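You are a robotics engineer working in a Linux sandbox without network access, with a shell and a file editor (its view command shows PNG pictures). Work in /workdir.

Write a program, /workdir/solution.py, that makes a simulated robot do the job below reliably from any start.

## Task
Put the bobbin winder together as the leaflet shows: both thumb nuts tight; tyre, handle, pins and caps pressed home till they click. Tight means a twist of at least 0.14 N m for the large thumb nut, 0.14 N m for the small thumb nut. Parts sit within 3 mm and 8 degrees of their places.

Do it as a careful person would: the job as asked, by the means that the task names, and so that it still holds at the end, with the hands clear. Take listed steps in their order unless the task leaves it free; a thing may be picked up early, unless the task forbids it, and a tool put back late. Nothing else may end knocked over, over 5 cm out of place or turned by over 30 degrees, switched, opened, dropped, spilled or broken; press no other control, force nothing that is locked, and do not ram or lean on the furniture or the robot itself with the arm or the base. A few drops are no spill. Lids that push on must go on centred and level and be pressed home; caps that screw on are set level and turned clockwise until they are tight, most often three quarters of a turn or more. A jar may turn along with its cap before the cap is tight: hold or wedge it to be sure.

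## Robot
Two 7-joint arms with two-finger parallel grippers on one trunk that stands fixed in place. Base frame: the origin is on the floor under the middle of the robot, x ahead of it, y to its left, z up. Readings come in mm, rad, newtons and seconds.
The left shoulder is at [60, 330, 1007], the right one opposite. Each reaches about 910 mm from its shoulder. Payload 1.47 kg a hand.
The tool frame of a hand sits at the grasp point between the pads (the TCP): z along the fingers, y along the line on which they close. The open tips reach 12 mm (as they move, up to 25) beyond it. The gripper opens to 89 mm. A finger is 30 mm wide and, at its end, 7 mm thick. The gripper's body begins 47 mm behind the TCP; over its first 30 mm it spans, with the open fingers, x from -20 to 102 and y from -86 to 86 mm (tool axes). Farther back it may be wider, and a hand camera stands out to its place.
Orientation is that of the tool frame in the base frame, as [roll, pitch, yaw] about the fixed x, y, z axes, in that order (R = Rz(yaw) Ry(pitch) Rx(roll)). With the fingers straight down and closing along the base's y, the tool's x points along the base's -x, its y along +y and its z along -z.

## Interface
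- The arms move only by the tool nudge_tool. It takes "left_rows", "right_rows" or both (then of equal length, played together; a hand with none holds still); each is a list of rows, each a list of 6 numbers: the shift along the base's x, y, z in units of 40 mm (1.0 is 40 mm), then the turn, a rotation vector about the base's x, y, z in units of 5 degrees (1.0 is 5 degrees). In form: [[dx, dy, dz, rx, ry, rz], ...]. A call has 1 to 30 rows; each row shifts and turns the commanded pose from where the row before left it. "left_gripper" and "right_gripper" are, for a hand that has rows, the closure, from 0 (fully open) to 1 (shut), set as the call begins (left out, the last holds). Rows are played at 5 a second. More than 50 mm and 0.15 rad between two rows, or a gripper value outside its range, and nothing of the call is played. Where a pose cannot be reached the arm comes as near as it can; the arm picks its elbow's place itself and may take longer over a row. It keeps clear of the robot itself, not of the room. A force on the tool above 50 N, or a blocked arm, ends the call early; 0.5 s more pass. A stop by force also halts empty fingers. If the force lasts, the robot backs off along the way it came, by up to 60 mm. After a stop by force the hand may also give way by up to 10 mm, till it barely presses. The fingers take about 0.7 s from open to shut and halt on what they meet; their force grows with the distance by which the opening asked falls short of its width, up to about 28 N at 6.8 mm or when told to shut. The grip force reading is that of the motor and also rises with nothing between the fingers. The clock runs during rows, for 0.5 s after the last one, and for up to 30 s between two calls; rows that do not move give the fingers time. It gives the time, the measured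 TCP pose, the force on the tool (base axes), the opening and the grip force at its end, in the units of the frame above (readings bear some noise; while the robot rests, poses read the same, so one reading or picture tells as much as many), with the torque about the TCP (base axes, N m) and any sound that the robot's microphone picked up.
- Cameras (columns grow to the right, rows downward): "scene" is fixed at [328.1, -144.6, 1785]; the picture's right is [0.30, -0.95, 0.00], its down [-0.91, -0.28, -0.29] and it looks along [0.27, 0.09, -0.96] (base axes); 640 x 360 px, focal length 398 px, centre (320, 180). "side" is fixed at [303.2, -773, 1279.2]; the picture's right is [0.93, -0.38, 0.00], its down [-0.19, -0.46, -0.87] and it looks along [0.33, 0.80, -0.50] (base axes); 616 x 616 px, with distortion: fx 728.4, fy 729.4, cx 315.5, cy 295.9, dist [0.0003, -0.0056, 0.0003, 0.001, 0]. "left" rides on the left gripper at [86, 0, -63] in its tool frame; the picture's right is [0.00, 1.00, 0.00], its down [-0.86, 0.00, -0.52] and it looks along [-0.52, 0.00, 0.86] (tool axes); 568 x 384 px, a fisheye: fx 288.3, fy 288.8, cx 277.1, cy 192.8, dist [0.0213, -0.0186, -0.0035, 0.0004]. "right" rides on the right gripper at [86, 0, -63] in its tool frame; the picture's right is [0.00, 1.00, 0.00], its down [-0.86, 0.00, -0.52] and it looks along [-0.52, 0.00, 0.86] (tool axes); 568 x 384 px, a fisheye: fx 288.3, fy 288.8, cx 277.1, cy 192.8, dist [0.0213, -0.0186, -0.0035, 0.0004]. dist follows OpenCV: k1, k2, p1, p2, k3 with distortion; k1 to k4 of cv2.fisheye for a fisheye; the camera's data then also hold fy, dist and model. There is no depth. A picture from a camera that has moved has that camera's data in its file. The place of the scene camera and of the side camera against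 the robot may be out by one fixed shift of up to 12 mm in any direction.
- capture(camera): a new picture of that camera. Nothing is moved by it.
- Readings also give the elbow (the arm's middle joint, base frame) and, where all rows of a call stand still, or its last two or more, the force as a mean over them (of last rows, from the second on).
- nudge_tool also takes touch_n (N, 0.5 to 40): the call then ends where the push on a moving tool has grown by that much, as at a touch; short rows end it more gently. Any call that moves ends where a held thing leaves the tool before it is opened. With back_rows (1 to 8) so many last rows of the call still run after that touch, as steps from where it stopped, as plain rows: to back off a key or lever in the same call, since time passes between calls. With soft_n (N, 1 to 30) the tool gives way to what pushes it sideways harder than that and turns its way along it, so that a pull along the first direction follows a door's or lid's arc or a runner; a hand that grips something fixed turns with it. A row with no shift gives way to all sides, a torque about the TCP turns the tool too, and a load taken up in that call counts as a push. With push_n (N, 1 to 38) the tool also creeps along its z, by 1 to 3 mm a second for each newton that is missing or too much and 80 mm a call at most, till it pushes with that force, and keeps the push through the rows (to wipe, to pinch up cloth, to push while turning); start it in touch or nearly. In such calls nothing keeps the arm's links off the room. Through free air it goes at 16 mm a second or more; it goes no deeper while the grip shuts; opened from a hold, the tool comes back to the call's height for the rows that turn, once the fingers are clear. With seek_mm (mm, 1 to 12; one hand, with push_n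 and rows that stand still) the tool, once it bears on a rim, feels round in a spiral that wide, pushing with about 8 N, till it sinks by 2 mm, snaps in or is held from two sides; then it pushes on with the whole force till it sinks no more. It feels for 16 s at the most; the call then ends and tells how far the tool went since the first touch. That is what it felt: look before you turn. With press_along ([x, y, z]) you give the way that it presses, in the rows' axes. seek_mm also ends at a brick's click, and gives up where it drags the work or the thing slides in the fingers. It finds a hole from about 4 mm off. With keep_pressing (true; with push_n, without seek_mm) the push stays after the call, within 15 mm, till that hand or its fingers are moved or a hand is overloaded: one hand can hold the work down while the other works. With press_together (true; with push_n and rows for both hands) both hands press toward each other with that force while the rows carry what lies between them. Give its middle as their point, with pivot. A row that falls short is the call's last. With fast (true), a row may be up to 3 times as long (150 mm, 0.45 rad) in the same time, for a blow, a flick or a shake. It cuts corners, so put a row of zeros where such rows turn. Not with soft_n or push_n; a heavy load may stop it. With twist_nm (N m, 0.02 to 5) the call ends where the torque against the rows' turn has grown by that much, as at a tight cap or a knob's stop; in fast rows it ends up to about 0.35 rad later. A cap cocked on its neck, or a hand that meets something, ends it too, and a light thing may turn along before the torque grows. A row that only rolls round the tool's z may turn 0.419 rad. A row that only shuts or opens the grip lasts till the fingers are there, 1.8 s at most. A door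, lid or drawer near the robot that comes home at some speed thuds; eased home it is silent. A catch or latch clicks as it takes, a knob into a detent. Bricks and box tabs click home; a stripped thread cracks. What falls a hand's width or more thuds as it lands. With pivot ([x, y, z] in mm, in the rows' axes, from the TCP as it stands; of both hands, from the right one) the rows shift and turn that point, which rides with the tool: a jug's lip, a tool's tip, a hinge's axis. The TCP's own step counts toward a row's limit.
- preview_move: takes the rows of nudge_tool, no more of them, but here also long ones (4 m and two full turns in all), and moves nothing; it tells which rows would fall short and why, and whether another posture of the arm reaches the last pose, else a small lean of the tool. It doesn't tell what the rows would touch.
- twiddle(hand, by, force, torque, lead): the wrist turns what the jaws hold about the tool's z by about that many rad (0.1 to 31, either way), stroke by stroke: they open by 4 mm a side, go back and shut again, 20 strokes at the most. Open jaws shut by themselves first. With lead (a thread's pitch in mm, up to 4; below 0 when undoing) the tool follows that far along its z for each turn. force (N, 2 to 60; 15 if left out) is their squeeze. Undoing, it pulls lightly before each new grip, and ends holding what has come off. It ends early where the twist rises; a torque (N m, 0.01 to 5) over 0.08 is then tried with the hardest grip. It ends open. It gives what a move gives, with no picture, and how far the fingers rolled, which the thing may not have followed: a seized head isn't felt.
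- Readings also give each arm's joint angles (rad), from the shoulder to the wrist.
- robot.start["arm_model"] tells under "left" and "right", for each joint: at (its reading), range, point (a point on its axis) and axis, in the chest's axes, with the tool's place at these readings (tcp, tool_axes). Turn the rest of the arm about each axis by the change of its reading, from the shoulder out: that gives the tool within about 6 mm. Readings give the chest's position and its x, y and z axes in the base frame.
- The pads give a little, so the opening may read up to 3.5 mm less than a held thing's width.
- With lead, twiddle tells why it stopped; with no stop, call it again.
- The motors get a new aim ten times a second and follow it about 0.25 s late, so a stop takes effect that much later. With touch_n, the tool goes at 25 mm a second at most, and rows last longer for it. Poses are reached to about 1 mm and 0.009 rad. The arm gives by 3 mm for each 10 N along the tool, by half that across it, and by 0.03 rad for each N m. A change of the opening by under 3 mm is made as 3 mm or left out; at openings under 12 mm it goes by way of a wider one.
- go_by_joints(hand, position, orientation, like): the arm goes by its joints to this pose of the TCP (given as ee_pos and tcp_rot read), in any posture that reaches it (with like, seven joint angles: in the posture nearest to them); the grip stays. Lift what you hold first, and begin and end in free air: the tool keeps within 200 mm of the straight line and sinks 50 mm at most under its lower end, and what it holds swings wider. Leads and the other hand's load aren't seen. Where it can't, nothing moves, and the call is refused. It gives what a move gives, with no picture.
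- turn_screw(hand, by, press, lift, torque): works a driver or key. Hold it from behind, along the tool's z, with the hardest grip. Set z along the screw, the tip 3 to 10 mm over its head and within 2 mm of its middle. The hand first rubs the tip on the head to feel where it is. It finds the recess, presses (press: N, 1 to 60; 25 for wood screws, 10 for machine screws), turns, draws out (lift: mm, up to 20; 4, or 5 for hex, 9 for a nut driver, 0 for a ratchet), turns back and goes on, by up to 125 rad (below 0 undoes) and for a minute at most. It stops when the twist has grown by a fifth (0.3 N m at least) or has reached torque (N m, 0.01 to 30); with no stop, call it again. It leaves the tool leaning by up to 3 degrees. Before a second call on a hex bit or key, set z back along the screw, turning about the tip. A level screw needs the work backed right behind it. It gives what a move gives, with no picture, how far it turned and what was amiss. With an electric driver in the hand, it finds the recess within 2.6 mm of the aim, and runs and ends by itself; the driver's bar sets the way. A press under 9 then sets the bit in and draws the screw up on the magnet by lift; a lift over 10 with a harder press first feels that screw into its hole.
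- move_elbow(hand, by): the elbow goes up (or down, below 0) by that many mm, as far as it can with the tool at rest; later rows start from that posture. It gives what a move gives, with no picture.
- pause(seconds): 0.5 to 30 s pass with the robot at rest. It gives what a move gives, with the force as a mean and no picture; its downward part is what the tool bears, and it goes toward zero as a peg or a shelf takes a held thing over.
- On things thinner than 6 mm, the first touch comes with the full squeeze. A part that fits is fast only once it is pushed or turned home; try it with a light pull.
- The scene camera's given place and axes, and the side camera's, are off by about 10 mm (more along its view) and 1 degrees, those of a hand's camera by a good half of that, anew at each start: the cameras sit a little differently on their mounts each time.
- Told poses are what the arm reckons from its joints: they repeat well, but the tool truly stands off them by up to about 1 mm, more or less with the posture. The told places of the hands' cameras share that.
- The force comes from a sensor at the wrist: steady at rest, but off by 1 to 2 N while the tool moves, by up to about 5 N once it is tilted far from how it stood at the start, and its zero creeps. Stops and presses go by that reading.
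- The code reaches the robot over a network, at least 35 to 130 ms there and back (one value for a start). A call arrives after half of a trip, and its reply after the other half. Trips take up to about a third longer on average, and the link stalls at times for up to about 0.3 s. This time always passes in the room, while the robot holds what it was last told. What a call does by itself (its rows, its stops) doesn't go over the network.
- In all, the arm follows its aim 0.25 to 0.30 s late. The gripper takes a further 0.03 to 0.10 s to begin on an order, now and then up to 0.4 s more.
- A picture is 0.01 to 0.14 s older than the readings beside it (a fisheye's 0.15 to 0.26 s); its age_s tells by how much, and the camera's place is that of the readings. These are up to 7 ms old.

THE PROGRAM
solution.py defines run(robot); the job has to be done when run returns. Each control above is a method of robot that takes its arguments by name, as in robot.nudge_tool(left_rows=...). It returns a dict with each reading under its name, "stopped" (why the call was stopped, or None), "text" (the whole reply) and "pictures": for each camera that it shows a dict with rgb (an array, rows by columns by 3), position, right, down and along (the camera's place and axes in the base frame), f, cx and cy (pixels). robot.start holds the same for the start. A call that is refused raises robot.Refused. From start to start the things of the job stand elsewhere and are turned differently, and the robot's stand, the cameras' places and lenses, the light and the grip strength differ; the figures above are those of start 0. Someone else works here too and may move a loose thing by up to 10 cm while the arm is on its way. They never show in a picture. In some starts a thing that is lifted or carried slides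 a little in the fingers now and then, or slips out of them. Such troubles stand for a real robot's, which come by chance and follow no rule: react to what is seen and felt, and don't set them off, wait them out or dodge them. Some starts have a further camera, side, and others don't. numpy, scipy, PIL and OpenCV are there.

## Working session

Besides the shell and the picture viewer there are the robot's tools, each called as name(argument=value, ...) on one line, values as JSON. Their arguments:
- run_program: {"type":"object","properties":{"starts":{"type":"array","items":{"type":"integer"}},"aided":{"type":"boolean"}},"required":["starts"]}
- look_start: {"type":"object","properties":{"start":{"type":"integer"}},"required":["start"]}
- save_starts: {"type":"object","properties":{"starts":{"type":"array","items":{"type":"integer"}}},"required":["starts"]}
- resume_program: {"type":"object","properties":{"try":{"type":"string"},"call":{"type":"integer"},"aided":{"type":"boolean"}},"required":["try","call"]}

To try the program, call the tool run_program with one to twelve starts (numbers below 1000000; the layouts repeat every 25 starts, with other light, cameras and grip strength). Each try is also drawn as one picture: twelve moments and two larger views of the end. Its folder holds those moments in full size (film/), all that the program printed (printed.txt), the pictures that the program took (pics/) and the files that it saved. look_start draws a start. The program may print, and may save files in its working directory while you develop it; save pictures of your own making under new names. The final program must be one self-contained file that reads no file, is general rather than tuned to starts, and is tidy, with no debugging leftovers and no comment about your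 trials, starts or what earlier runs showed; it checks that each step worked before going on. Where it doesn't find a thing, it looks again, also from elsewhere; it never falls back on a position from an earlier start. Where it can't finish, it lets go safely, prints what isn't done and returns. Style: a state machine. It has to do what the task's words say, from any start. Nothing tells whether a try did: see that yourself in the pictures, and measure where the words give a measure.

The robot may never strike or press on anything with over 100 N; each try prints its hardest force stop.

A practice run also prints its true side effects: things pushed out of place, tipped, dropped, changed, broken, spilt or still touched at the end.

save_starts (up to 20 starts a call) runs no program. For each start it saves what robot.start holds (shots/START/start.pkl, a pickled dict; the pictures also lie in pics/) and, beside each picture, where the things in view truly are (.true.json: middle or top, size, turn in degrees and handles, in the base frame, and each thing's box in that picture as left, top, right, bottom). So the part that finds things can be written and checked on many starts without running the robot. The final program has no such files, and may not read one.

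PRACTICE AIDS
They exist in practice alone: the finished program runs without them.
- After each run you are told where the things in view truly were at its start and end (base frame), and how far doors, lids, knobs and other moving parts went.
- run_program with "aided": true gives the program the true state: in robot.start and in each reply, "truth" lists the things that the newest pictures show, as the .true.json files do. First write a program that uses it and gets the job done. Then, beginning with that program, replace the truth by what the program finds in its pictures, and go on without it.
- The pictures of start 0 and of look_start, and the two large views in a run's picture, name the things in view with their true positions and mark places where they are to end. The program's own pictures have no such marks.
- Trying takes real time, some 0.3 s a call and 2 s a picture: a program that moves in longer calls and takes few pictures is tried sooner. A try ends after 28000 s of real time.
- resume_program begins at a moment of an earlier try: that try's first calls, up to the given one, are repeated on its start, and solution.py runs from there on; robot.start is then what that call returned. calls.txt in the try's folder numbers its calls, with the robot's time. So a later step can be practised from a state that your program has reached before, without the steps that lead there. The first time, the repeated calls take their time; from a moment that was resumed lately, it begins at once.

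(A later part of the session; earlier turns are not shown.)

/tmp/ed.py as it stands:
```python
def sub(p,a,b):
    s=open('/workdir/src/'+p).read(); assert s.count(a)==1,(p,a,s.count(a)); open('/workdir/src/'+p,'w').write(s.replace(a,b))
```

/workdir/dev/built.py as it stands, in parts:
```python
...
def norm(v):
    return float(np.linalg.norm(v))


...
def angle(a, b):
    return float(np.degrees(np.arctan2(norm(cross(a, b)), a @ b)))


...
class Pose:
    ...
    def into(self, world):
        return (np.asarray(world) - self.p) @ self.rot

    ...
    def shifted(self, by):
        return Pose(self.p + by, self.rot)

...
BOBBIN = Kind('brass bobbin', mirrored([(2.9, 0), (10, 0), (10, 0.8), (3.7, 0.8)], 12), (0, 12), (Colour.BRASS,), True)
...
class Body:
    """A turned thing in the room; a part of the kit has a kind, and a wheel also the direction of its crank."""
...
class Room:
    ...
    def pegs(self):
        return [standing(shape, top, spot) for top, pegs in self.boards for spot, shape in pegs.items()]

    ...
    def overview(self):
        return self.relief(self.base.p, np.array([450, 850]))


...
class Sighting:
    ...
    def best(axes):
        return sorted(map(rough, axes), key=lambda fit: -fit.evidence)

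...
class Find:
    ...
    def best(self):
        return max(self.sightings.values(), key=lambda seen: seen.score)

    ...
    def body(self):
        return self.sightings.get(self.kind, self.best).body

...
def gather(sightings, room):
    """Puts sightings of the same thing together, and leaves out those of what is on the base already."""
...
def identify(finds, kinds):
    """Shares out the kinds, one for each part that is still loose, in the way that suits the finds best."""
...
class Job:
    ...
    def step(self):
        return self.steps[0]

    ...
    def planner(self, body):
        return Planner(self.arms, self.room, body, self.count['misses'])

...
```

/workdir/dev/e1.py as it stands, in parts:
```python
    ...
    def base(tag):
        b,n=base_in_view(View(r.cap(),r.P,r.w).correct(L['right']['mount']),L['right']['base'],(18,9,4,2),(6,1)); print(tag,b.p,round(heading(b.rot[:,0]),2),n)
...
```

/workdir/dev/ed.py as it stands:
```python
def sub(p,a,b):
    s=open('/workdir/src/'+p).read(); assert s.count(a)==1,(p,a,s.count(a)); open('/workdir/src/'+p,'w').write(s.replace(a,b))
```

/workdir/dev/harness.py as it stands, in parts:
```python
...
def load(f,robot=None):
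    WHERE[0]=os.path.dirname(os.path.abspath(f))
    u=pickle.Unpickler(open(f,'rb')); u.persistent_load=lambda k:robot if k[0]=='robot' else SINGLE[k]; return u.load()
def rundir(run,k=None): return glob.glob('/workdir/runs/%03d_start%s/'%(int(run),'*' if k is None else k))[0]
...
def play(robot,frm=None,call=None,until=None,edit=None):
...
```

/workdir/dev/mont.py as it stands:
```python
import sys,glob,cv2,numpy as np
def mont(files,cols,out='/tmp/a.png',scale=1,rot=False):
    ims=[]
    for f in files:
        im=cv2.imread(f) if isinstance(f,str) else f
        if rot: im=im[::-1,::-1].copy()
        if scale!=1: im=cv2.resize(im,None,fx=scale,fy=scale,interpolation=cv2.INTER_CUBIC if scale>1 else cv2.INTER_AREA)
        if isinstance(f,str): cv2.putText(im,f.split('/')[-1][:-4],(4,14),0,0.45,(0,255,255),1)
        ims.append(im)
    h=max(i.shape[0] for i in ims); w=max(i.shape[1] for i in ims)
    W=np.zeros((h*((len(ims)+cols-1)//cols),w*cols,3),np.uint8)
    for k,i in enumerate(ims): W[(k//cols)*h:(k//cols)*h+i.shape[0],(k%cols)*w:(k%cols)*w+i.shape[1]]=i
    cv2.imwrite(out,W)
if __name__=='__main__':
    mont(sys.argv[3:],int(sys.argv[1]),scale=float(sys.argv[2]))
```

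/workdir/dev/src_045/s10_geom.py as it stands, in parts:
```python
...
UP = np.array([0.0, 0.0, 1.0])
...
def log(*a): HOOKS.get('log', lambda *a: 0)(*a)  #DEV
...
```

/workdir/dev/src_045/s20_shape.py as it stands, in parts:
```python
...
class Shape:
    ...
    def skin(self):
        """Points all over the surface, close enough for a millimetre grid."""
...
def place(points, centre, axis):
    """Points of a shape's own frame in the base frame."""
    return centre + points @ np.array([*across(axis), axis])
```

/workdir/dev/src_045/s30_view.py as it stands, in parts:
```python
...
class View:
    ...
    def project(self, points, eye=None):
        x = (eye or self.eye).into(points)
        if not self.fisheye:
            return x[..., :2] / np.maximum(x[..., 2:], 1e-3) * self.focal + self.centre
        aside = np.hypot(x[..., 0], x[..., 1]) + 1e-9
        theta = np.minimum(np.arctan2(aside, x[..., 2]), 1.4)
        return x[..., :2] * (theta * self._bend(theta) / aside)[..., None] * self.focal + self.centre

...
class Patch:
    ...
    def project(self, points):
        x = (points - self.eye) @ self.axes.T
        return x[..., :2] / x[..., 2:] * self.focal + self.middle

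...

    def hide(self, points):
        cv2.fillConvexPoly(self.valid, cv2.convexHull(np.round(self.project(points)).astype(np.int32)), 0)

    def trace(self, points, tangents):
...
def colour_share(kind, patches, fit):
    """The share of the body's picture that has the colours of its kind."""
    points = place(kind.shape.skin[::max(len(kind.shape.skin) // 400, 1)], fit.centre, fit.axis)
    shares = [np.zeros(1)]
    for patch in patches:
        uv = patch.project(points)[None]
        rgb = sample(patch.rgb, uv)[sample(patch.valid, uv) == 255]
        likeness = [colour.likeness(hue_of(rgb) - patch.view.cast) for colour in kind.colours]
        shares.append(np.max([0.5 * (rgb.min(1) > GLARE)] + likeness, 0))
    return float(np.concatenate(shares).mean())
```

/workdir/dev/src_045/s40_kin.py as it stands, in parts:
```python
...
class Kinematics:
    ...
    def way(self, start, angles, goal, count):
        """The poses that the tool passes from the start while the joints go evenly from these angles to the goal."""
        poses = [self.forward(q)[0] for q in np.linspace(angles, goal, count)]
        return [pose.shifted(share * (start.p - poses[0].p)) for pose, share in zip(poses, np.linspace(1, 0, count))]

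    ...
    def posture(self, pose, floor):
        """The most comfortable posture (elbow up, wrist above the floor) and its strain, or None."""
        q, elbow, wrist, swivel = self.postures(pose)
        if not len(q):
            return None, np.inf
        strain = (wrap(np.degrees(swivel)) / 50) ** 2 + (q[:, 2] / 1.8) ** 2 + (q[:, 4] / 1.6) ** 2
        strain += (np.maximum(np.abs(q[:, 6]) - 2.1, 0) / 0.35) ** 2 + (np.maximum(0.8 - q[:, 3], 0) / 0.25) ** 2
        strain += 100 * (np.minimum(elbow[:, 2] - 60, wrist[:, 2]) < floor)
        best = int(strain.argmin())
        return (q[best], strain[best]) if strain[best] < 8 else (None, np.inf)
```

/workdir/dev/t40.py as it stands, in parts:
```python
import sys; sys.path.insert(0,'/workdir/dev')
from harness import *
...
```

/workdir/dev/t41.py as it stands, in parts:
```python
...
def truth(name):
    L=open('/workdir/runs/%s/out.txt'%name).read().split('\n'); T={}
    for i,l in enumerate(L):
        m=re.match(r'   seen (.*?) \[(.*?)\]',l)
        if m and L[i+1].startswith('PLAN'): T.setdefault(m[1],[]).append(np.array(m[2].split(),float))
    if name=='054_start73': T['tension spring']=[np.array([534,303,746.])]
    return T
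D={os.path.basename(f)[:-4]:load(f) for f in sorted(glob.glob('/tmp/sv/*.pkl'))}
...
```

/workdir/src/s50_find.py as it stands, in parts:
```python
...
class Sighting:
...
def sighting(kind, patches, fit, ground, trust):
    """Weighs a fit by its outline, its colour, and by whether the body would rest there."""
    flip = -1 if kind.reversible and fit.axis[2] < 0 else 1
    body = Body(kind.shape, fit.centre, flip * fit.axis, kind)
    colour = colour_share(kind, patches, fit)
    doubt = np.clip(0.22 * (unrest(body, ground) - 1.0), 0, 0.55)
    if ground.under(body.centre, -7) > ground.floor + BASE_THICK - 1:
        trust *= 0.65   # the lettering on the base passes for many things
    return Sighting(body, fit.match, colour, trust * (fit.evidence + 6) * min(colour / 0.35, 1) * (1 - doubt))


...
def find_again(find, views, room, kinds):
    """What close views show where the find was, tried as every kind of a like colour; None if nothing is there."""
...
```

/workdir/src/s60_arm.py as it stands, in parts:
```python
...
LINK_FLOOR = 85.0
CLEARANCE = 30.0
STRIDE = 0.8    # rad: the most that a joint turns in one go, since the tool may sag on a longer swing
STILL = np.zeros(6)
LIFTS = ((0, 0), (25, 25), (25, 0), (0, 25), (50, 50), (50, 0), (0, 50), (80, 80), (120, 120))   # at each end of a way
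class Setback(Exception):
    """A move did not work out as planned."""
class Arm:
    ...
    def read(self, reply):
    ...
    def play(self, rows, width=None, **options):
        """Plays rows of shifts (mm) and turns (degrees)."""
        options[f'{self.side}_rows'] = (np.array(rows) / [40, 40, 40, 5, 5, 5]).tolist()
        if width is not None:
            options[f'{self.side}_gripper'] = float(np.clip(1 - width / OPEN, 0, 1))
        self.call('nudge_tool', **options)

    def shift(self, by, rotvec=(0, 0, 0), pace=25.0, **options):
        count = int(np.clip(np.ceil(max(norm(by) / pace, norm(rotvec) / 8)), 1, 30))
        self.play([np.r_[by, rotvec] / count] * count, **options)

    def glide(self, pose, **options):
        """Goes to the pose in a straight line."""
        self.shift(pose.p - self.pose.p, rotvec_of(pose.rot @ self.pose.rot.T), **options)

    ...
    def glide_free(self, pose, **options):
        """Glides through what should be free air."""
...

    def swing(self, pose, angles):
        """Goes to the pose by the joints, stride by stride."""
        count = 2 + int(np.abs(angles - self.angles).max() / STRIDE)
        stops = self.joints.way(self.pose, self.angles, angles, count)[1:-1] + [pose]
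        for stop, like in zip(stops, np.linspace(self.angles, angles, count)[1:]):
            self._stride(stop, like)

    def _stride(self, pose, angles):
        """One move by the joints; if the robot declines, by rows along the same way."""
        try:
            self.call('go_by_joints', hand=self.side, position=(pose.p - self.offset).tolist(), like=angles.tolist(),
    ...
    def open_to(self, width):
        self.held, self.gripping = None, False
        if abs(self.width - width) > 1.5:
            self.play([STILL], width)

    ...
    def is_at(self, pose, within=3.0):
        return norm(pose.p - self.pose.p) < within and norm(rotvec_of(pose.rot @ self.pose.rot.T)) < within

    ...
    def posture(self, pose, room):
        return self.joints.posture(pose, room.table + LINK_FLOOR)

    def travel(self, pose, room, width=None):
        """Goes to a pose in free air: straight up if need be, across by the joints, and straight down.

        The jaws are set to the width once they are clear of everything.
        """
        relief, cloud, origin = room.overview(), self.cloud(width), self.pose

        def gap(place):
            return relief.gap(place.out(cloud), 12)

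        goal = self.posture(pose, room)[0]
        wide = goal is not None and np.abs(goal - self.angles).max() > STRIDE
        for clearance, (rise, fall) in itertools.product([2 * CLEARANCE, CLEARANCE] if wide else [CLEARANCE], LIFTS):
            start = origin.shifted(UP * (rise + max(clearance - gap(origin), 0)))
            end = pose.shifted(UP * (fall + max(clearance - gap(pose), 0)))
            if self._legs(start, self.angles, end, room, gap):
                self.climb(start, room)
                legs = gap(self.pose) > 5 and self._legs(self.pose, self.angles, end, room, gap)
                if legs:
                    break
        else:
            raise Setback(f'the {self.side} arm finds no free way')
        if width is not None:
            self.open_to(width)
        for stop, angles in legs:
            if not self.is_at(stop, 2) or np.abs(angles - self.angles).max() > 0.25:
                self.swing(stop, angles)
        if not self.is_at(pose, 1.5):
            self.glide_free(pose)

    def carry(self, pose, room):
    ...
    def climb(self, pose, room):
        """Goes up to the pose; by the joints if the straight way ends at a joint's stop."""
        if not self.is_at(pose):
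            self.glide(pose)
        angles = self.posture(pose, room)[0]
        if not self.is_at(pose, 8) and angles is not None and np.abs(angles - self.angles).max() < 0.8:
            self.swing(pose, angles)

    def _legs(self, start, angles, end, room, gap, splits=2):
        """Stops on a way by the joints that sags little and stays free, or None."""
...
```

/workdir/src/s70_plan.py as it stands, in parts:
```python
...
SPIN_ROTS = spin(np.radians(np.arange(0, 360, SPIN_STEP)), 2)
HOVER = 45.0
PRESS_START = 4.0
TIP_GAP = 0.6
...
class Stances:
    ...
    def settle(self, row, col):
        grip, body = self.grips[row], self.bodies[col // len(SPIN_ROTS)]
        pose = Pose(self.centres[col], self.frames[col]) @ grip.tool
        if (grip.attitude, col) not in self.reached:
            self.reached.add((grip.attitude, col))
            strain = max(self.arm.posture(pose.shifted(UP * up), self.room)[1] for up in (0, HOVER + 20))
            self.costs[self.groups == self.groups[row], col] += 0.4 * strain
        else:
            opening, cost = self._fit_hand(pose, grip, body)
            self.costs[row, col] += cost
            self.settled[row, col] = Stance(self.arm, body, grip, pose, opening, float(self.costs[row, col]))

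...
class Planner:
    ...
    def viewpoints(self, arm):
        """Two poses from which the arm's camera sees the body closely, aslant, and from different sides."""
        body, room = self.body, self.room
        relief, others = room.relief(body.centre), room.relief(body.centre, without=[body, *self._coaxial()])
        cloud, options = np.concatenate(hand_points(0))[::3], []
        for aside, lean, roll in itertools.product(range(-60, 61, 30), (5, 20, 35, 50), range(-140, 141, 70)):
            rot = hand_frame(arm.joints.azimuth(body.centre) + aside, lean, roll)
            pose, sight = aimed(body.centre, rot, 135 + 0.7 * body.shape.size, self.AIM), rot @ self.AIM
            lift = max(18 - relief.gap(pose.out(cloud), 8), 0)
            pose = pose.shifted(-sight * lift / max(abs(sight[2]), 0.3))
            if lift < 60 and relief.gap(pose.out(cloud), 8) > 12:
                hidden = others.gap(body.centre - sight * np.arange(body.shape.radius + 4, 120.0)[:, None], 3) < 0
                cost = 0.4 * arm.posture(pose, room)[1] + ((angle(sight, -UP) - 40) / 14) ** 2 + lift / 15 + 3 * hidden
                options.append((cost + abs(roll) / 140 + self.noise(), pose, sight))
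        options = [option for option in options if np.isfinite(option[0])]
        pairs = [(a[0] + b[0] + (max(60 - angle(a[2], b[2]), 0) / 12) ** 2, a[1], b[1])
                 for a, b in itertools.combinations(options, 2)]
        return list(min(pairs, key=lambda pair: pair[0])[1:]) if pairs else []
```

```bash
cd /workdir && cat > dev/t42.py <<'EOF'
from t41 import *
def so(s): return np.clip(s.fe[2]-2*s.fe[6],0,1)
for name,(room,out) in D.items():
    T=truth(name); res=[]
    for k in (0,10):
        for o in out:
            for s in o: s.score=s.f*(s.ev+6+k*so(s))
        finds=gather([max(o,key=lambda s:s.score) for o in out if o],room); identify(finds,[s.kind for s in LEAFLET])
        bad=[(f.kind.name,f.body.centre.round(),round(f.sightings[f.kind].score)) for f in finds if f.kind and f.kind.name in T and min(norm(f.body.centre-p) for p in T[f.kind.name])>12]
        res.append((bad,finds))
    extra=[]
    for f in res[1][1]:
        if not f.kind and f.best.score>9.5:
            c=f.best.body.centre; pg=min(room.pegs(),key=lambda p:norm((p.centre-c)[:2])); d=norm((pg.centre-c)[:2])
            extra.append('%s %.0f %s'%(f.best.body.kind.name[-6:],f.best.score,'peg r%.0f d%.0f'%(pg.shape.radius,d) if d<15 else 'base%s'%room.base.into(c).round() if norm(room.base.into(c))<140 else c.round()))
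    print(name[1:3],name[-2:],res[0][0] or '','=>',res[1][0] or '','|',*extra[:3])
EOF
python dev/t42.py | cut -c1-260
```

```text
38 50 [('large thumb nut', array([ 495., -280.,  754.]), 7)] => [('large thumb nut', array([ 495., -280.,  754.]), 7)] |
38 51  =>  |
38 52  =>  |
38 53  =>  |
38 54  =>  | spring 10 [806. 176. 754.]
38 55  =>  | spacer 11 base[-49.   2.   9.]
38 56  =>  | spacer 11 base[-48.   3.  10.]
38 57  =>  |
38 58  =>  |
38 59  =>  | bobbin 10 base[-49.   3.   9.]
38 60  =>  |
38 61  =>  |
46 12  =>  |
46 18  =>  |
46 20  => [('tension disc', array([677., 265., 758.]), 31)] | ol pin 12 [898.  -5. 764.] spacer 11 base[-48.   1.  11.]
46 21  =>  |
46 22  =>  |
52 37  =>  |
52 38 [('bobbin spindle', array([845., -26., 760.]), 14)] => [('bobbin spindle', array([845., -26., 760.]), 18)] |
52 39 [('tension spring', array([ 495., -181.,  748.]), 12)] =>  | spring 12 [ 495. -181.  748.]
52 40  =>  |
52 41 [('tension spring', array([ 494., -272.,  746.]), 13)] =>  | spring 13 [ 494. -272.  746.] spring 10 [495. 442. 746.]
52 42  =>  |
52 43  =>  |
52 44 [('tension spring', array([495., 152., 747.]), 12)] =>  | spring 12 [495. 152. 747.]
52 45  =>  | ol pin 11 [898.  86. 748.]
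52 46  =>  |
52 47 [('bobbin spindle', array([ 537., -140.,  762.]), 32)] => [('bobbin spindle', array([ 537., -140.,  762.]), 36)] |
52 48 [('brass bobbin', array([617., 128., 745.]), 36)] => [('brass bobbin', array([617., 128., 745.]), 43)] |
54 62  =>  |
54 63  =>  | spring 15 [591. 381. 754.] spacer 15 [587. 363. 758.]
54 64  =>  |
54 65 [('rubber tyre', array([791., -77., 751.]), 64)] => [('rubber tyre', array([791., -77., 751.]), 69)] |
54 66  =>  |
54 67  =>  |
54 68  =>  | ol pin 13 [ 883. -157.  759.]
54 69  =>  |
54 70  =>  |
54 71  =>  |
54 72 [('tension spring', array([575., -19., 746.]), 10)] => [('tension spring', array([575., -19., 746.]), 17)] |
54 73 [('tension spring', array([495., 315., 747.]), 9)] => [('tension spring', array([495., 315., 747.]), 9)] |
```

```bash
cd /workdir && cat > dev/t43.py <<'EOF'
from t41 import *
def so(s): return np.clip(s.fe[2]-2*s.fe[6],0,1)
for name,ks in (('046_start20',(DISC,SPOOL_CAP)),('038_start50',(LARGE_NUT,))):
    room,out=D[name]; T=truth(name); print({k.name:T.get(k.name) for k in ks})
    for o in out:
        if o:
            s=max(o,key=lambda s:s.score)
            if s.body.kind in ks and (s.score>8 or len(ks)==1 and s.score>0): print(s.body.kind.name,s.body.centre.round(),round(angle(s.body.axis,UP)),'%.0f +%.1f f %.2f'%(s.score,10*s.f*so(s),s.f),s.fe[[2,6]])
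EOF
python dev/t43.py; grep -E "large.thumb.nut" runs/038_start50/out.txt | head -8 | cut -c1-200
```

```text
{'tension disc': [array([601.9, 240. , 758.9]), array([602. , 179.8, 759. ])], 'spool cap': None}
tension disc [677. 265. 758.] 0 28 +3.5 f 0.90 [1.  0.3]
tension disc [ 634. -313.  760.] 0 12 +1.1 f 0.40 [0.99 0.36]
tension disc [602. 180. 759.] 0 38 +3.8 f 1.00 [0.95 0.28]
spool cap [677. 265. 754.] 0 49 +5.4 f 1.00 [1.   0.23]
spool cap [ 635. -313.  756.] 0 14 +1.7 f 0.61 [0.97 0.35]
spool cap [602. 179. 754.] 180 11 +1.5 f 0.45 [0.9  0.29]
{'large thumb nut': [array([566.9, -34. , 746.8])]}
large thumb nut [687. 383. 755.] 180 18 +5.4 f 1.00 [1.   0.23]
large thumb nut [607. 303. 753.] 0 10 +1.9 f 0.66 [0.93 0.32]
large thumb nut [611. 363. 753.] 0 13 +0.8 f 0.56 [0.92 0.39]
large thumb nut [567. -31. 751.] 0 1 +1.3 f 0.40 [0.91 0.3 ]
large thumb nut [ 713. -350.  747.] 180 7 +1.9 f 1.00 [0.77 0.29]
large thumb nut [786. 131. 762.] 94 1 +0.0 f 0.26 [0.67 0.55]
large thumb nut [ 495. -280.  754.] 102 7 +0.0 f 0.90 [0.43 0.55]
large thumb nut [796.  16. 753.] 91 0 +0.1 f 0.40 [0.73 0.36]
large thumb nut [796.  13. 752.] 90 0 +0.2 f 0.40 [0.72 0.34]
   find spool cap [687. 383. 753.] tilt 0 spool_cap:50 tension_disc:27 large_thumb_nut:18
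   find tension disc [611. 363. 759.] tilt 0 tension_disc:37 large_thumb_nut:13 spool_cap:10
   find bobbin spindle [ 714. -349.  762.] tilt 0 bobbin_spindle:36 tension_disc:21 spool_cap:12 large_thumb_nut:7
   find tension disc [607. 303. 759.] tilt 0 tension_disc:34 large_thumb_nut:10 spool_cap:9
   find large thumb nut [ 495. -280.  754.] tilt 102 large_thumb_nut:7
   seen bobbin spindle [ 713.7 -348.6  762.1] moved [0.1 0.6 0.2] tilt 0 hd 6 m 0.48 c 0.77 bobbin_spindle:45 tension_disc:19 large_thumb_nut:8 spool_cap:6
INSPECT #465 large thumb nut t=619 cpu=71
   nothing at large thumb nut [ 495. -280.  754.]
```

```bash
cd /workdir && cat > /tmp/e.py <<'EOF'
import sys; sys.path.insert(0,'/workdir/dev')
from ed import sub
s=open('/workdir/src/s30_view.py').read()
s=s.rstrip('\n')+'''


def prominence(shape, patches, fit):
    """From 0 to 1: how well the body's picture stands out from a plain ground, which holds up where edges are blurred."""
    points, shares = place(shape.sparse, fit.centre, fit.axis), []
    for patch in patches:
        outside = np.ones(patch.valid.shape, np.uint8)
        cv2.fillConvexPoly(outside, patch.hull(points), 0)
        away = np.where(patch.valid > 0, cv2.distanceTransform(outside, cv2.DIST_L2, 3) * patch.scale, np.inf)
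        inner, ring = away == 0, (away > 2) & (away < 7)
        if min(inner.sum(), ring.sum()) > 10:
            tone = np.log(patch.rgb + np.float32(25))
            tone += tone - tone.mean(2, keepdims=True)
            odd = np.linalg.norm(tone - np.median(tone[ring], 0), axis=2) > 0.26
            shares.append(odd[inner].mean() - 2 * odd[ring].mean())
    return max(sum(shares), 0) / max(len(shares), 1)
'''
open('/workdir/src/s30_view.py','w').write(s)
sub('s30_view.py','''    def hide(self, points):
        cv2.fillConvexPoly(self.valid, cv2.convexHull(np.round(self.project(points)).astype(np.int32)), 0)
''','''    def hull(self, points):
        return cv2.convexHull(np.round(self.project(points)).astype(np.int32))

    def hide(self, points):
        cv2.fillConvexPoly(self.valid, self.hull(points), 0)
''')
sub('s30_view.py','place(kind.shape.skin[::max(len(kind.shape.skin) // 400, 1)], fit.centre','place(kind.shape.sparse, fit.centre')
sub('s50_find.py','''    return Sighting(body, fit.match, colour, trust * (fit.evidence + 6) * min(colour / 0.35, 1) * (1 - doubt))''',
'''    evidence = fit.evidence + 6 + 10 * prominence(kind.shape, patches, fit)
    return Sighting(body, fit.match, colour, trust * evidence * min(colour / 0.35, 1) * (1 - doubt))''')
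sub('s50_find.py','by its outline, its colour, and by','by its outline, its prominence, its colour, and by')
EOF
python /tmp/e.py; sed -n 1,60p src/s20_shape.py
```

```text
from s10_geom import *
# ----------------------------------------------------------------------------
# Turned shapes
# ----------------------------------------------------------------------------


class Shape:
    """A turned body, given by its profile: (radius, height) corners from the foot's bore outward, up and back in.

    Points in the shape's own frame have z along its axis and their origin at half its height.
    """

    CELL = 0.1

    def __init__(self, profile):
        corners = np.array(profile, float)
        self.height = corners[:, 1].max()
        self.radius = corners[:, 0].max()
        self.size = float(np.hypot(self.radius, self.height / 2))
        self.corners = corners - [0, self.height / 2]
        self.next = np.roll(self.corners, -1, 0)
        side = self.next - self.corners
        self.length = np.linalg.norm(side, axis=1)
        self.normal = np.c_[side[:, 1], -side[:, 0]] / self.length[:, None]
        self.real = np.maximum(self.corners[:, 0], self.next[:, 0]) > 0
        grid = np.zeros((int(self.height / self.CELL) + 5, int(self.radius / self.CELL) + 5), np.uint8)
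        cv2.fillPoly(grid, [np.round(corners / self.CELL + [0, 2]).astype(np.int32)], 1)
        self.solid = cv2.erode(grid, np.ones((3, 3), np.uint8)) > 0
        self.outlines = {}

    def seen(self, points, eye):
        """Which of these points on the surface the body does not hide from the eye."""
        steps = np.r_[0.4, np.arange(0.8, 2 * self.size, 0.8)]
        path = points[:, None] + unit(eye - points)[:, None] * steps[:, None]
        col = np.minimum(np.hypot(path[..., 0], path[..., 1]) / self.CELL, self.solid.shape[1] - 1).astype(int)
        row = np.clip((path[..., 2] + self.height / 2) / self.CELL + 2.5, 0, self.solid.shape[0] - 1).astype(int)
        return ~self.solid[row, col].any(1)

    def outline(self, polar, distance):
        """Points, tangents and weights of the edges that an eye in the x-z plane sees."""
        key = (int(round(polar / 3)), int(round(np.log(distance) / 0.2)))
        if key not in self.outlines:
            eye = np.exp(0.2 * key[1]) * np.array([sind(3 * key[0] + 0.1), 0, cosd(3 * key[0] + 0.1)])
            pieces = [*self._rims(eye), *self._flanks(eye)]
            points, tangents, weights = (np.concatenate(column) for column in zip(*pieces))
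            keep = weights > 0
            keep[keep] = self.seen(points[keep], eye)
            self.outlines[key] = points[keep], tangents[keep], weights[keep]
        return self.outlines[key]

    def _rims(self, eye):
        for i, (r, z) in enumerate(self.corners):
            if r == 0:
                continue
            count = int(np.clip(2.2 * r, 10, 48))
            a = (np.arange(count) + 0.5) * 2 * np.pi / count
            radial = np.c_[np.cos(a), np.sin(a), np.zeros(count)]
            points, tangents = radial * r + z * UP, cross(UP, radial)
            sight = unit(eye - points)
            before, after = self.normal[i - 1], self.normal[i]
```

```bash
cd /workdir && grep -n -A12 "def skin" src/s20_shape.py
```

```text
125:    def skin(self):
126-        """Points all over the surface, close enough for a millimetre grid."""
127-        rings = []
128-        for a, b, length in zip(self.corners[self.real], self.next[self.real], self.length[self.real]):
129-            for r, z in np.linspace(a, b, int(np.ceil(length / 0.7)), endpoint=False):
130-                around = np.linspace(0, 2 * np.pi, int(2 * np.pi * r / 0.7) + 1, endpoint=False)
131-                rings.append(np.c_[r * np.cos(around), r * np.sin(around), np.full(len(around), z)])
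132-        return np.concatenate(rings)
133-
134-
135-def place(points, centre, axis):
136-    """Points of a shape's own frame in the base frame."""
137-    return centre + points @ np.array([*across(axis), axis])
```

```bash
cd /workdir && cat > /tmp/e.py <<'EOF'
import sys; sys.path.insert(0,'/workdir/dev')
from ed import sub
sub('s20_shape.py','''        return np.concatenate(rings)
''','''        return np.concatenate(rings)

    @property
    def sparse(self):
        return self.skin[::max(len(self.skin) // 400, 1)]
''')
sub('s30_view.py','''From 0 to 1: how well the body's picture stands out from a plain ground, which holds up where edges are blurred.''','''From 0 to 1: how well the body's picture stands out from a plain ground, even if its edges are blurred.''')
EOF
python /tmp/e.py; cat > dev/t44.py <<'EOF'
import sys; sys.path.insert(0,'/workdir/dev')
from harness import *
import s50_find; cv2.setNumThreads(1); P=s50_find.prominence; lo={}
for d in [d for r in sys.argv[1:] for d in sorted(glob.glob('/workdir/runs/%03d_*/'%int(r)))]:
    for f in sorted(glob.glob(d+'ck/inspect*.pkl')):
        room,old,views,steps=load(f); R=[]
        for fn in (lambda *a:0,P):
            s50_find.prominence=fn; R.append(find_again(old,views,room,[s.kind for s in steps]))
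        a,b=R; t=lambda x:x and '%s %s t%.0f %.0f'%(x.best.body.kind.name,x.best.body.centre.round(1),angle(x.best.body.axis,UP),x.best.score)
        if bool(a)!=bool(b) or a and (a.best.body.kind is not b.best.body.kind or norm(a.best.body.centre-b.best.body.centre)>1.5 or angle(a.best.body.axis,b.best.body.axis)>6): print(f[14:],old.body.kind.name,'|',t(a),'=>',t(b),flush=True)
        elif a: lo.setdefault(a.best.body.kind.name,[]).append((round(a.best.score),round(b.best.score)))
for k,v in lo.items(): print(k,sorted(v)[:4])
EOF
export OMP_NUM_THREADS=1; (timeout 570 python dev/t44.py 54 > /tmp/o1 2>&1 &) ; timeout 570 python dev/t44.py 52 > /tmp/o2 2>&1; sleep 20; cat /tmp/o1 /tmp/o2
```

```text
spacer [(19, 25), (21, 24), (22, 27), (26, 34)]
bobbin spindle [(24, 28), (26, 28), (28, 28), (28, 29)]
rubber tyre [(52, 52), (52, 52), (52, 58), (53, 53)]
drive wheel [(74, 74), (86, 87), (95, 95), (100, 100)]
large thumb nut [(13, 17), (13, 18), (16, 22), (18, 19)]
crank handle [(27, 27), (28, 30), (28, 32), (32, 34)]
tension disc [(17, 22), (19, 25), (20, 21), (22, 23)]
tension spring [(6, 6), (6, 13), (11, 17), (12, 12)]
small thumb nut [(19, 19), (21, 27), (22, 22), (22, 22)]
spool pin [(20, 20), (26, 26), (29, 29), (31, 34)]
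thread guide [(30, 31), (30, 34), (31, 34), (32, 36)]
felt pad [(27, 30), (28, 31), (29, 31), (31, 34)]
brass bobbin [(45, 51), (46, 46), (46, 49), (48, 52)]
cotton spool [(52, 52), (67, 68), (70, 70), (74, 74)]
bobbin cap [(40, 44), (41, 48), (42, 44), (43, 49)]
spool cap [(33, 35), (44, 49), (46, 51), (49, 54)]
052_start39/ck/inspect_0955.pkl small thumb nut | brass bobbin [633.3 194.4 748. ] t0 19 => small thumb nut [633.3 192.9 747.6] t0 26
spacer [(16, 22), (16, 23), (20, 26), (21, 26)]
bobbin spindle [(17, 21), (28, 32), (30, 30), (31, 31)]
rubber tyre [(45, 45), (45, 45), (47, 47), (48, 48)]
drive wheel [(66, 66), (73, 73), (90, 90), (91, 91)]
large thumb nut [(8, 13), (11, 16), (12, 16), (13, 13)]
crank handle [(23, 25), (26, 26), (31, 32), (32, 36)]
tension disc [(19, 25), (21, 25), (23, 27), (23, 29)]
tension spring [(8, 14), (10, 14), (12, 16), (13, 18)]
small thumb nut [(16, 20), (19, 24), (23, 23), (23, 29)]
spool pin [(16, 16), (22, 22), (28, 29), (33, 33)]
thread guide [(21, 21), (25, 30), (26, 30), (26, 33)]
felt pad [(21, 23), (25, 27), (29, 32), (31, 33)]
brass bobbin [(21, 26), (28, 33), (28, 36), (34, 34)]
cotton spool [(50, 50), (59, 63), (69, 69), (70, 71)]
bobbin cap [(24, 29), (35, 40), (35, 41), (38, 43)]
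spool cap [(26, 31), (39, 44), (52, 58), (53, 58)]
```

```bash
cd /workdir && cat > /tmp/e.py <<'EOF'
import sys,re; sys.path.insert(0,'/workdir/dev')
from ed import sub
sub('s60_arm.py','''    def swing(self, pose, angles):
        """Goes to the pose by the joints, stride by stride."""
        count = 2 + int(np.abs(angles - self.angles).max() / STRIDE)
        stops = self.joints.way(self.pose, self.angles, angles, count)[1:-1] + [pose]
        for stop, like in zip(stops, np.linspace(self.angles, angles, count)[1:]):
            self._stride(stop, like)

    def _stride(self, pose, angles):
        """One move by the joints; if the robot declines, by rows along the same way."""
''','''    def stride(self, pose, angles):
        """Goes to the pose in short swings, which keep to the way of evenly turning joints."""
        count = 2 + int(np.abs(angles - self.angles).max() / STRIDE)
        stops = self.joints.way(self.pose, self.angles, angles, count)[1:-1] + [pose]
        for stop, like in zip(stops, np.linspace(self.angles, angles, count)[1:]):
            self.swing(stop, like)

    def swing(self, pose, angles):
        """Goes to the pose by the joints; if the robot declines, by rows along the same way."""
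''')
s=open('/workdir/src/s60_arm.py').read()
a=s.index("        relief, cloud, origin = room.overview()"); b=s.index("        if width is not None:\n            self.open_to(width)")
s=s[:a]+'''        legs = self._set_out(pose, room, width)
        if not legs:
            self.unwind()
            legs = self._set_out(pose, room, width)
        if not legs:
            raise Setback(f'the {self.side} arm finds no free way')
'''+s[b:]
s=s.replace('''                self.swing(stop, angles)
        if not self.is_at(pose, 1.5):
            self.glide_free(pose)
''','''                self.stride(stop, angles)
        if not self.is_at(pose, 1.5):
            self.glide_free(pose)

    def _set_out(self, pose, room, width):
        """Climbs to where a free way to the pose begins, and gives its legs; or None."""
        goal = self.posture(pose, room)[0]
        wide = goal is not None and np.abs(goal - self.angles).max() > STRIDE
        relief, cloud, origin = room.overview(), self.cloud(width), self.pose

        def gap(place):
            return relief.gap(place.out(cloud), 12)

        for clearance, (rise, fall) in itertools.product([2 * CLEARANCE, CLEARANCE] if wide else [CLEARANCE], LIFTS):
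            start = origin.shifted(UP * (rise + max(clearance - gap(origin), 0)))
            end = pose.shifted(UP * (fall + max(clearance - gap(pose), 0)))
            if self._legs(start, self.angles, end, room, gap):
                self.climb(start, room)
                legs = gap(self.pose) > 5 and self._legs(self.pose, self.angles, end, room, gap)
                if legs:
                    return legs
        return None

    def unwind(self):
        """Gets out of a cramped posture: straight up, straight home, and there into the usual posture."""
        self.shift(UP * max(self.home.p[2] - self.pose.p[2], 0))
        self.glide(self.home)
        self.swing(self.home, self.joints.posture(self.home, 0)[0])
''')
open('/workdir/src/s60_arm.py','w').write(s)
sub('s40_kin.py','''        strain += 100 * (''','''        strain += (np.maximum(q[:, 3] - 2.65, 0) / 0.2) ** 2
        strain += 100 * (''')
sub('s70_plan.py','''                cost = 0.4 * arm.posture(pose, room)[1] + ((angle''','''                cost = 0.4 * arm.strain(pose, room) + ((angle''')
sub('s70_plan.py','''            strain = max(self.arm.posture(pose.shifted(UP * up), self.room)[1] for up in (0, HOVER + 20))
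            self.costs[self.groups == self.groups[row], col] += 0.4 * strain
''','''            self.costs[self.groups == self.groups[row], col] += 0.4 * self.arm.strain(pose, self.room)
''')
sub('s70_plan.py','HOVER = 45.0\n','')
sub('s60_arm.py','CLEARANCE = 30.0\n','CLEARANCE, HOVER = 30.0, 45.0\n')
sub('s60_arm.py','''    def travel(self''','''    def strain(self, pose, room):
        """How hard it is for the arm to take this pose, and to come to it from above."""
        return max(self.posture(pose.shifted(UP * up), room)[1] for up in (0, HOVER + 20))

    def travel(self''')
EOF
python /tmp/e.py; python dev/build.py; cat > dev/t45.py <<'EOF'
import sys; sys.path.insert(0,'/workdir/dev')
from harness import *
job,_=load(rundir(54,72)+'ck/1465_INSPECT.pkl'); arm=job.arms[1]; job.room.bulky=np.zeros((0,3))
for y in (0,-200,-330,-475,-650):
    r=[]
    for x in (410,440,470,520,800,860,900,930,960):
        b=Body(BOBBIN.shape,np.array([x,y,746.]),UP,BOBBIN); P=job.planner(b).viewpoints(arm)
        r.append('%d:'%x+'/'.join('%.1f,%.1f'%(arm.posture(p.shifted(UP*60),job.room)[0][3],arm.strain(p,job.room)) for p in P))
    print(y,*r)
EOF
python dev/t45.py
```

```text
unused: ['_', '__init__', '__matmul__', 'inspect', 'leave', 'pick', 'recover', 'screw', 'set_down', 'survey', 'turn_wheel', 'verify']
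undefined: []
2799 lines; long: 0
0 410:2.5,0.6/2.5,0.7 440:2.4,0.5/2.4,0.5 470:2.7,0.3/2.3,0.4 520:2.2,0.4/2.7,0.0 800:1.5,0.0/0.9,0.1 860:1.1,0.0/1.3,0.5 900:1.1,0.0/1.0,0.3 930:0.8,0.4/0.8,0.3 960:
-200 410:2.8,0.8/2.8,0.8 440:2.7,0.6/2.7,0.6 470:2.6,0.6/2.6,0.6 520:2.5,0.5/2.5,0.5 800:1.8,0.0/1.4,0.2 860:1.7,0.0/0.9,0.1 900:1.1,0.1/1.5,0.0 930:0.8,0.1/1.3,0.0 960:1.1,0.0/0.9,0.3
-330 410:2.6,0.2/2.8,1.2 440:2.7,0.7/2.7,0.7 470:2.7,0.6/2.7,0.6 520:2.5,0.5/2.5,0.5 800:1.4,0.2/1.8,0.0 860:1.0,0.2/1.8,0.0 900:1.2,0.1/1.6,0.0 930:0.9,0.1/1.4,0.0 960:1.1,0.0/1.0,0.4
-475 410:2.7,0.7/2.7,0.7 440:2.7,0.6/2.7,0.6 470:2.6,0.6/2.6,0.6 520:2.5,0.7/2.8,0.7 800:2.0,0.0/1.3,0.2 860:0.8,0.1/1.7,0.0 900:1.1,0.1/1.5,0.0 930:0.8,0.1/1.3,0.0 960:0.9,0.3/1.0,0.0
-650 410:2.5,0.5/2.5,0.5 440:2.4,0.5/2.7,0.4 470:2.3,0.4/2.7,0.4 520:2.2,0.4/2.7,0.1 800:0.9,0.1/1.7,0.0 860:1.0,0.1/1.4,0.0 900:1.2,0.0/1.0,0.4 930:0.9,0.1/0.9,0.1 960:
```

```bash
cd /workdir && cat > solution.py <<'EOF'
import sys; sys.path.insert(0,'/workdir/dev')
from harness import *
def run(robot): play(robot, frm=(54,72), call=1487)
EOF
```

```text
(no output)
```

resume_program(try="054_start72", call=1487)

```text
start 72: the program ran to its end; ended at 2599 s after 386 calls; force stops 0; side effects: none; picture: runs/055_start72/film.png
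truly, at the start (base frame, mm): brass spacer middle [487.0, -329.0, 745.0], turned -117.0 degrees; brass spacer middle [587.0, -132.0, 745.0], turned 148.0 degrees; bobbin spindle middle [537.0, -139.0, 761.0], turned -155.0 degrees; brass bobbin middle [469.0, -475.0, 746.0], turned 156.0 degrees; drive wheel middle [678.0, -490.0, 757.0], turned 156.0 degrees; tension disc middle [552.0, 130.0, 758.0], turned -90.0 degrees; tension disc middle [552.0, 190.0, 758.0], turned -90.0 degrees; tension spring middle [574.0, -18.0, 746.0], turned 147.0 degrees; felt pad middle [627.0, 145.0, 758.0], turned -90.0 degrees; cotton spool middle [722.0, 215.0, 769.0], turned -90.0 degrees; rubber tyre middle [549.0, -490.0, 744.0], turned 175.0 degrees; bobbin cap middle [622.0, -310.0, 755.0], turned -90.0 degrees; large thumb nut middle [695.0, -207.0, 751.0], turned 163.0 degrees; crank handle middle [464.0, -268.0, 748.0], turned -155.0 degrees; small thumb nut middle [813.0, 225.0, 746.0], turned -12.0 degrees; spool pin middle [587.0, 373.0, 748.0], turned 173.0 degrees
truly, at the end (base frame, mm): brass spacer middle [687.0, -120.0, 761.0], turned 175.0 degrees; brass spacer middle [687.0, -59.0, 761.0], turned -168.0 degrees; bobbin spindle middle [687.0, -59.0, 787.0], turned 151.0 degrees; brass bobbin middle [687.0, -59.0, 793.0], turned -144.0 degrees; drive wheel middle [687.0, -120.0, 779.0], turned -89.0 degrees; tension disc middle [655.0, -2.0, 773.0], turned -122.0 degrees; tension disc middle [655.0, -2.0, 768.0], turned -45.0 degrees; tension spring middle [655.0, -1.0, 782.0], turned 164.0 degrees; felt pad middle [717.0, 32.0, 780.0], turned -90.0 degrees; cotton spool middle [716.0, 32.0, 803.0], turned -97.0 degrees; rubber tyre middle [687.0, -59.0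, 773.0], turned -126.0 degrees; bobbin cap middle [687.0, -59.0, 808.0], turned -112.0 degrees; large thumb nut middle [687.0, -120.0, 798.0], turned 137.0 degrees; crank handle middle [687.0, -153.0, 796.0], turned 177.0 degrees; small thumb nut middle [655.0, -2.0, 794.0], turned -32.0 degrees; spool pin middle [717.0, 32.0, 795.0], turned 120.0 degrees
```

```bash
cd /workdir && grep -vE "^    #" runs/055*/out.txt | cut -c1-160 | head -24; tail -n 3 runs/055*/out.txt; sed -n 1487,1500p runs/055*/calls.txt; cat > solution.py <<'EOF'
import sys; sys.path.insert(0,'/workdir/dev')
from harness import *
def run(robot): play(robot, frm=(54,73), call=1293, until=lambda job,state: job.step.kind is SPOOL_PIN)
EOF
```

```text
RECOVER #1487 brass bobbin t=0 cpu=0
INSPECT #1491 brass bobbin t=2107 cpu=0
   nothing at small thumb nut [637. -63. 766.]
INSPECT #1502 brass bobbin t=2119 cpu=1
   seen brass bobbin [ 469.4 -475.3  744.3] moved [ 0.5  0.5 -0.3] tilt 0 hd -73 m 0.72 c 0.54 brass_bobbin:55
PLAN #1519 brass bobbin t=2141 cpu=2
PICK #1519 brass bobbin t=2141 cpu=2
  carry 1.3 grip 1.0 [r l0 to126 y-0 top o28 c0.2] [r l0 to-24 y0 top o28 c0.1]
   hover [-0.79 -1.14  0.12] 0.47 28
FIT #1530 brass bobbin t=2156 cpu=2
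   carried 29 lift 17 off 1.4 dq [-0.2   0.02  0.36 -0.04 -0.29  0.07  0.13] None
   base 63 [687.17 -60.37 755.96] -0.3
   held [0.12 0.04 0.03] 0.1 m 0.62 slid [0.08 0.09 0.09] 0.1 m 0.62
VERIFY #1542 brass bobbin t=2177 cpu=3
   base 99 [686.7  -60.77 755.96] -0.24
   on post [(-0.1, 0, 0.64, 0.65), (-0.0, 0, 0.65, 0.65)]
Fitted: brass bobbin
INSPECT #1558 cotton spool t=2196 cpu=3
   seen cotton spool [721.6 214.6 769.4] moved [-0.7  0.1  0. ] tilt 0 hd -133 m 0.57 c 0.67 cotton_spool:70
PLAN #1572 cotton spool t=2213 cpu=4
PICK #1572 cotton spool t=2213 cpu=5
  carry 0.2 grip 0.0 [l l10 to-5 y-0 top o36 c0.1] [l l10 to2 y0 top o36 c0.1]
   hover [0.55 0.26 0.02] 0.59 72
FIT #1583 cotton spool t=2228 cpu=5
LEAVE #1868  t=2588 cpu=21
Not done: the spool cap has not clicked.
END t=2599 cpu=21
1487 2095.6 s nudge_tool
1488 2097.2 s nudge_tool
1489 2099.2 s nudge_tool
1490 2102.1 s nudge_tool
1491 2107.2 s go_by_joints
1492 2109.6 s go_by_joints
1493 2110.9 s go_by_joints
1494 2112.4 s nudge_tool
1495 2113.6 s pause
1496 2113.7 s capture
1497 2114.6 s nudge_tool
1498 2116.0 s go_by_joints
1499 2117.4 s go_by_joints
1500 2118.2 s nudge_tool
```

resume_program(try="054_start73", call=1293)

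```text
start 73: the program ran to its end; ended at 2334 s after 437 calls; force stops 0; side effects: none; picture: runs/056_start73/film.png
truly, at the start (base frame, mm): brass spacer middle [628.0, -376.0, 745.0], turned -75.0 degrees; brass spacer middle [594.0, -125.0, 753.0], turned 14.0 degrees; bobbin spindle middle [542.0, -239.0, 761.0], turned -40.0 degrees; brass bobbin middle [617.0, 128.0, 746.0], turned 165.0 degrees; drive wheel middle [646.0, -294.0, 761.0], turned 14.0 degrees; tension disc middle [602.0, 280.0, 758.0], turned -90.0 degrees; tension disc middle [602.0, 340.0, 758.0], turned -90.0 degrees; tension spring middle [534.0, 303.0, 746.0], turned -106.0 degrees; felt pad middle [677.0, 295.0, 758.0], turned -90.0 degrees; cotton spool middle [772.0, 365.0, 769.0], turned -90.0 degrees; rubber tyre middle [571.0, 50.0, 744.0], turned -159.0 degrees; bobbin cap middle [672.0, -160.0, 755.0], turned -90.0 degrees; large thumb nut middle [518.0, -41.0, 747.0], turned -104.0 degrees; crank handle middle [832.0, 231.0, 749.0], turned 119.0 degrees; small thumb nut middle [567.0, 204.0, 746.0], turned 165.0 degrees; spool pin middle [531.0, 426.0, 748.0], turned 151.0 degrees
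truly, at the end (base frame, mm): brass spacer middle [737.0, 30.0, 761.0], turned -44.0 degrees; brass spacer middle [737.0, 90.0, 761.0], turned 58.0 degrees; bobbin spindle middle [736.0, 91.0, 787.0], turned -14.0 degrees; brass bobbin middle [617.0, 128.0, 746.0], turned 165.0 degrees; drive wheel middle [737.0, 31.0, 779.0], turned -90.0 degrees; tension disc middle [705.0, 148.0, 773.0], turned -145.0 degrees; tension disc middle [705.0, 149.0, 768.0], turned -83.0 degrees; tension spring middle [705.0, 149.0, 782.0], turned 165.0 degrees; felt pad middle [677.0, 295.0, 758.0], turned -90.0 degrees; cotton spool middle [772.0, 365.0, 769.0], turned -90.0 degrees; rubber tyre middle [736.0, 91.0, 773.0], turned -140.0 degrees; bobbin cap middle [672.0, -160.0, 755.0], turned -90.0 degrees; large thumb nut middle [737.0, 30.0, 797.0], turned -92.0 degrees; crank handle middle [737.0, -2.0, 796.0], turned 178.0 degrees; small thumb nut middle [705.0, 148.0, 794.0], turned 72.0 degrees; spool pin middle [531.0, 426.0, 748.0], turned 151.0 degrees
```

```bash
cd /workdir && grep -vE "^    #" runs/056*/out.txt | cut -c1-160 | head -40
```

```text
INSPECT #1293 tension spring t=0 cpu=0
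SURVEY #1293 tension spring t=0 cpu=0
   find cotton spool [772. 365. 770.] tilt 0 cotton_spool:66
   find thread guide [790. 527. 747.] tilt 90 thread_guide:60 tension_spring:19
   find spool cap [677. 365. 754.] tilt 0 spool_cap:52
   find brass bobbin [618. 128. 746.] tilt 0 brass_bobbin:50 small_thumb_nut:28
   find spool pin [531. 426. 748.] tilt 99 spool_pin:49
   find felt pad [677. 296. 756.] tilt 0 felt_pad:43
   find bobbin cap [ 672. -160.  756.] tilt 0 bobbin_cap:41
   find small thumb nut [568. 204. 747.] tilt 0 small_thumb_nut:36 brass_bobbin:19
   find None [682.  77. 764.] tilt 99 spool_pin:12
   find tension spring [ 495. -480.  747.] tilt 74 tension_spring:9
INSPECT #1377 tension spring t=1802 cpu=28
   nothing at tension spring [ 495. -480.  747.]
INSPECT #1391 tension spring t=1843 cpu=28
   nothing at tension spring [495. 442. 746.]
INSPECT #1407 tension spring t=1864 cpu=28
   seen tension spring [533.8 302.7 746.3] moved [-0.6  0.7  0.1] tilt 0 hd 126 m 0.34 c 0.80 tension_spring:17
PLAN #1418 tension spring t=1876 cpu=29
PICK #1418 tension spring t=1876 cpu=30
  carry 1.2 grip 0.4 [l l0 to-50 y0 low o21 c0.0] [l l0 to16 y0 top o21 c0.8]
   hover [-0.09  0.28 -0.01] 0.41 13
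FIT #1431 tension spring t=1895 cpu=30
   carried 15 lift 18 off 1.3 dq [-0.18  0.01  0.29 -0.04 -0.22  0.06  0.11] None
   base 83 [737.22  90.17 756.24] 0.08
   held [-1.12 -0.59  0.07] 0.1 m 0.32 slid [-0.62 -0.43  0.51] 0.1 m 0.32
VERIFY #1443 tension spring t=1912 cpu=30
   base 70 [737.46  90.09 756.24] 0.05
   on post [(0.1, 0, 0.24, 0.89), (0.1, 0, 0.24, 0.89)]
SURVEY #1456 tension spring t=1925 cpu=31
   find spool cap [677. 365. 753.] tilt 0 spool_cap:52
   find thread guide [790. 527. 747.] tilt 90 thread_guide:52 tension_spring:14
   find brass bobbin [617. 128. 746.] tilt 0 brass_bobbin:51 small_thumb_nut:32
   find cotton spool [772. 365. 770.] tilt 0 cotton_spool:51 spool_cap:6
   find felt pad [677. 295. 757.] tilt 13 felt_pad:41
   find spool pin [531. 426. 748.] tilt 99 spool_pin:36
   find bobbin cap [ 673. -160.  756.] tilt 0 bobbin_cap:30
   find small thumb nut [568. 203. 747.] tilt 0 small_thumb_nut:30 brass_bobbin:23
   find None [791. 158. 764.] tilt 99 spool_pin:13
   find tension spring [ 492. -335.  747.] tilt 90 tension_spring:7
```

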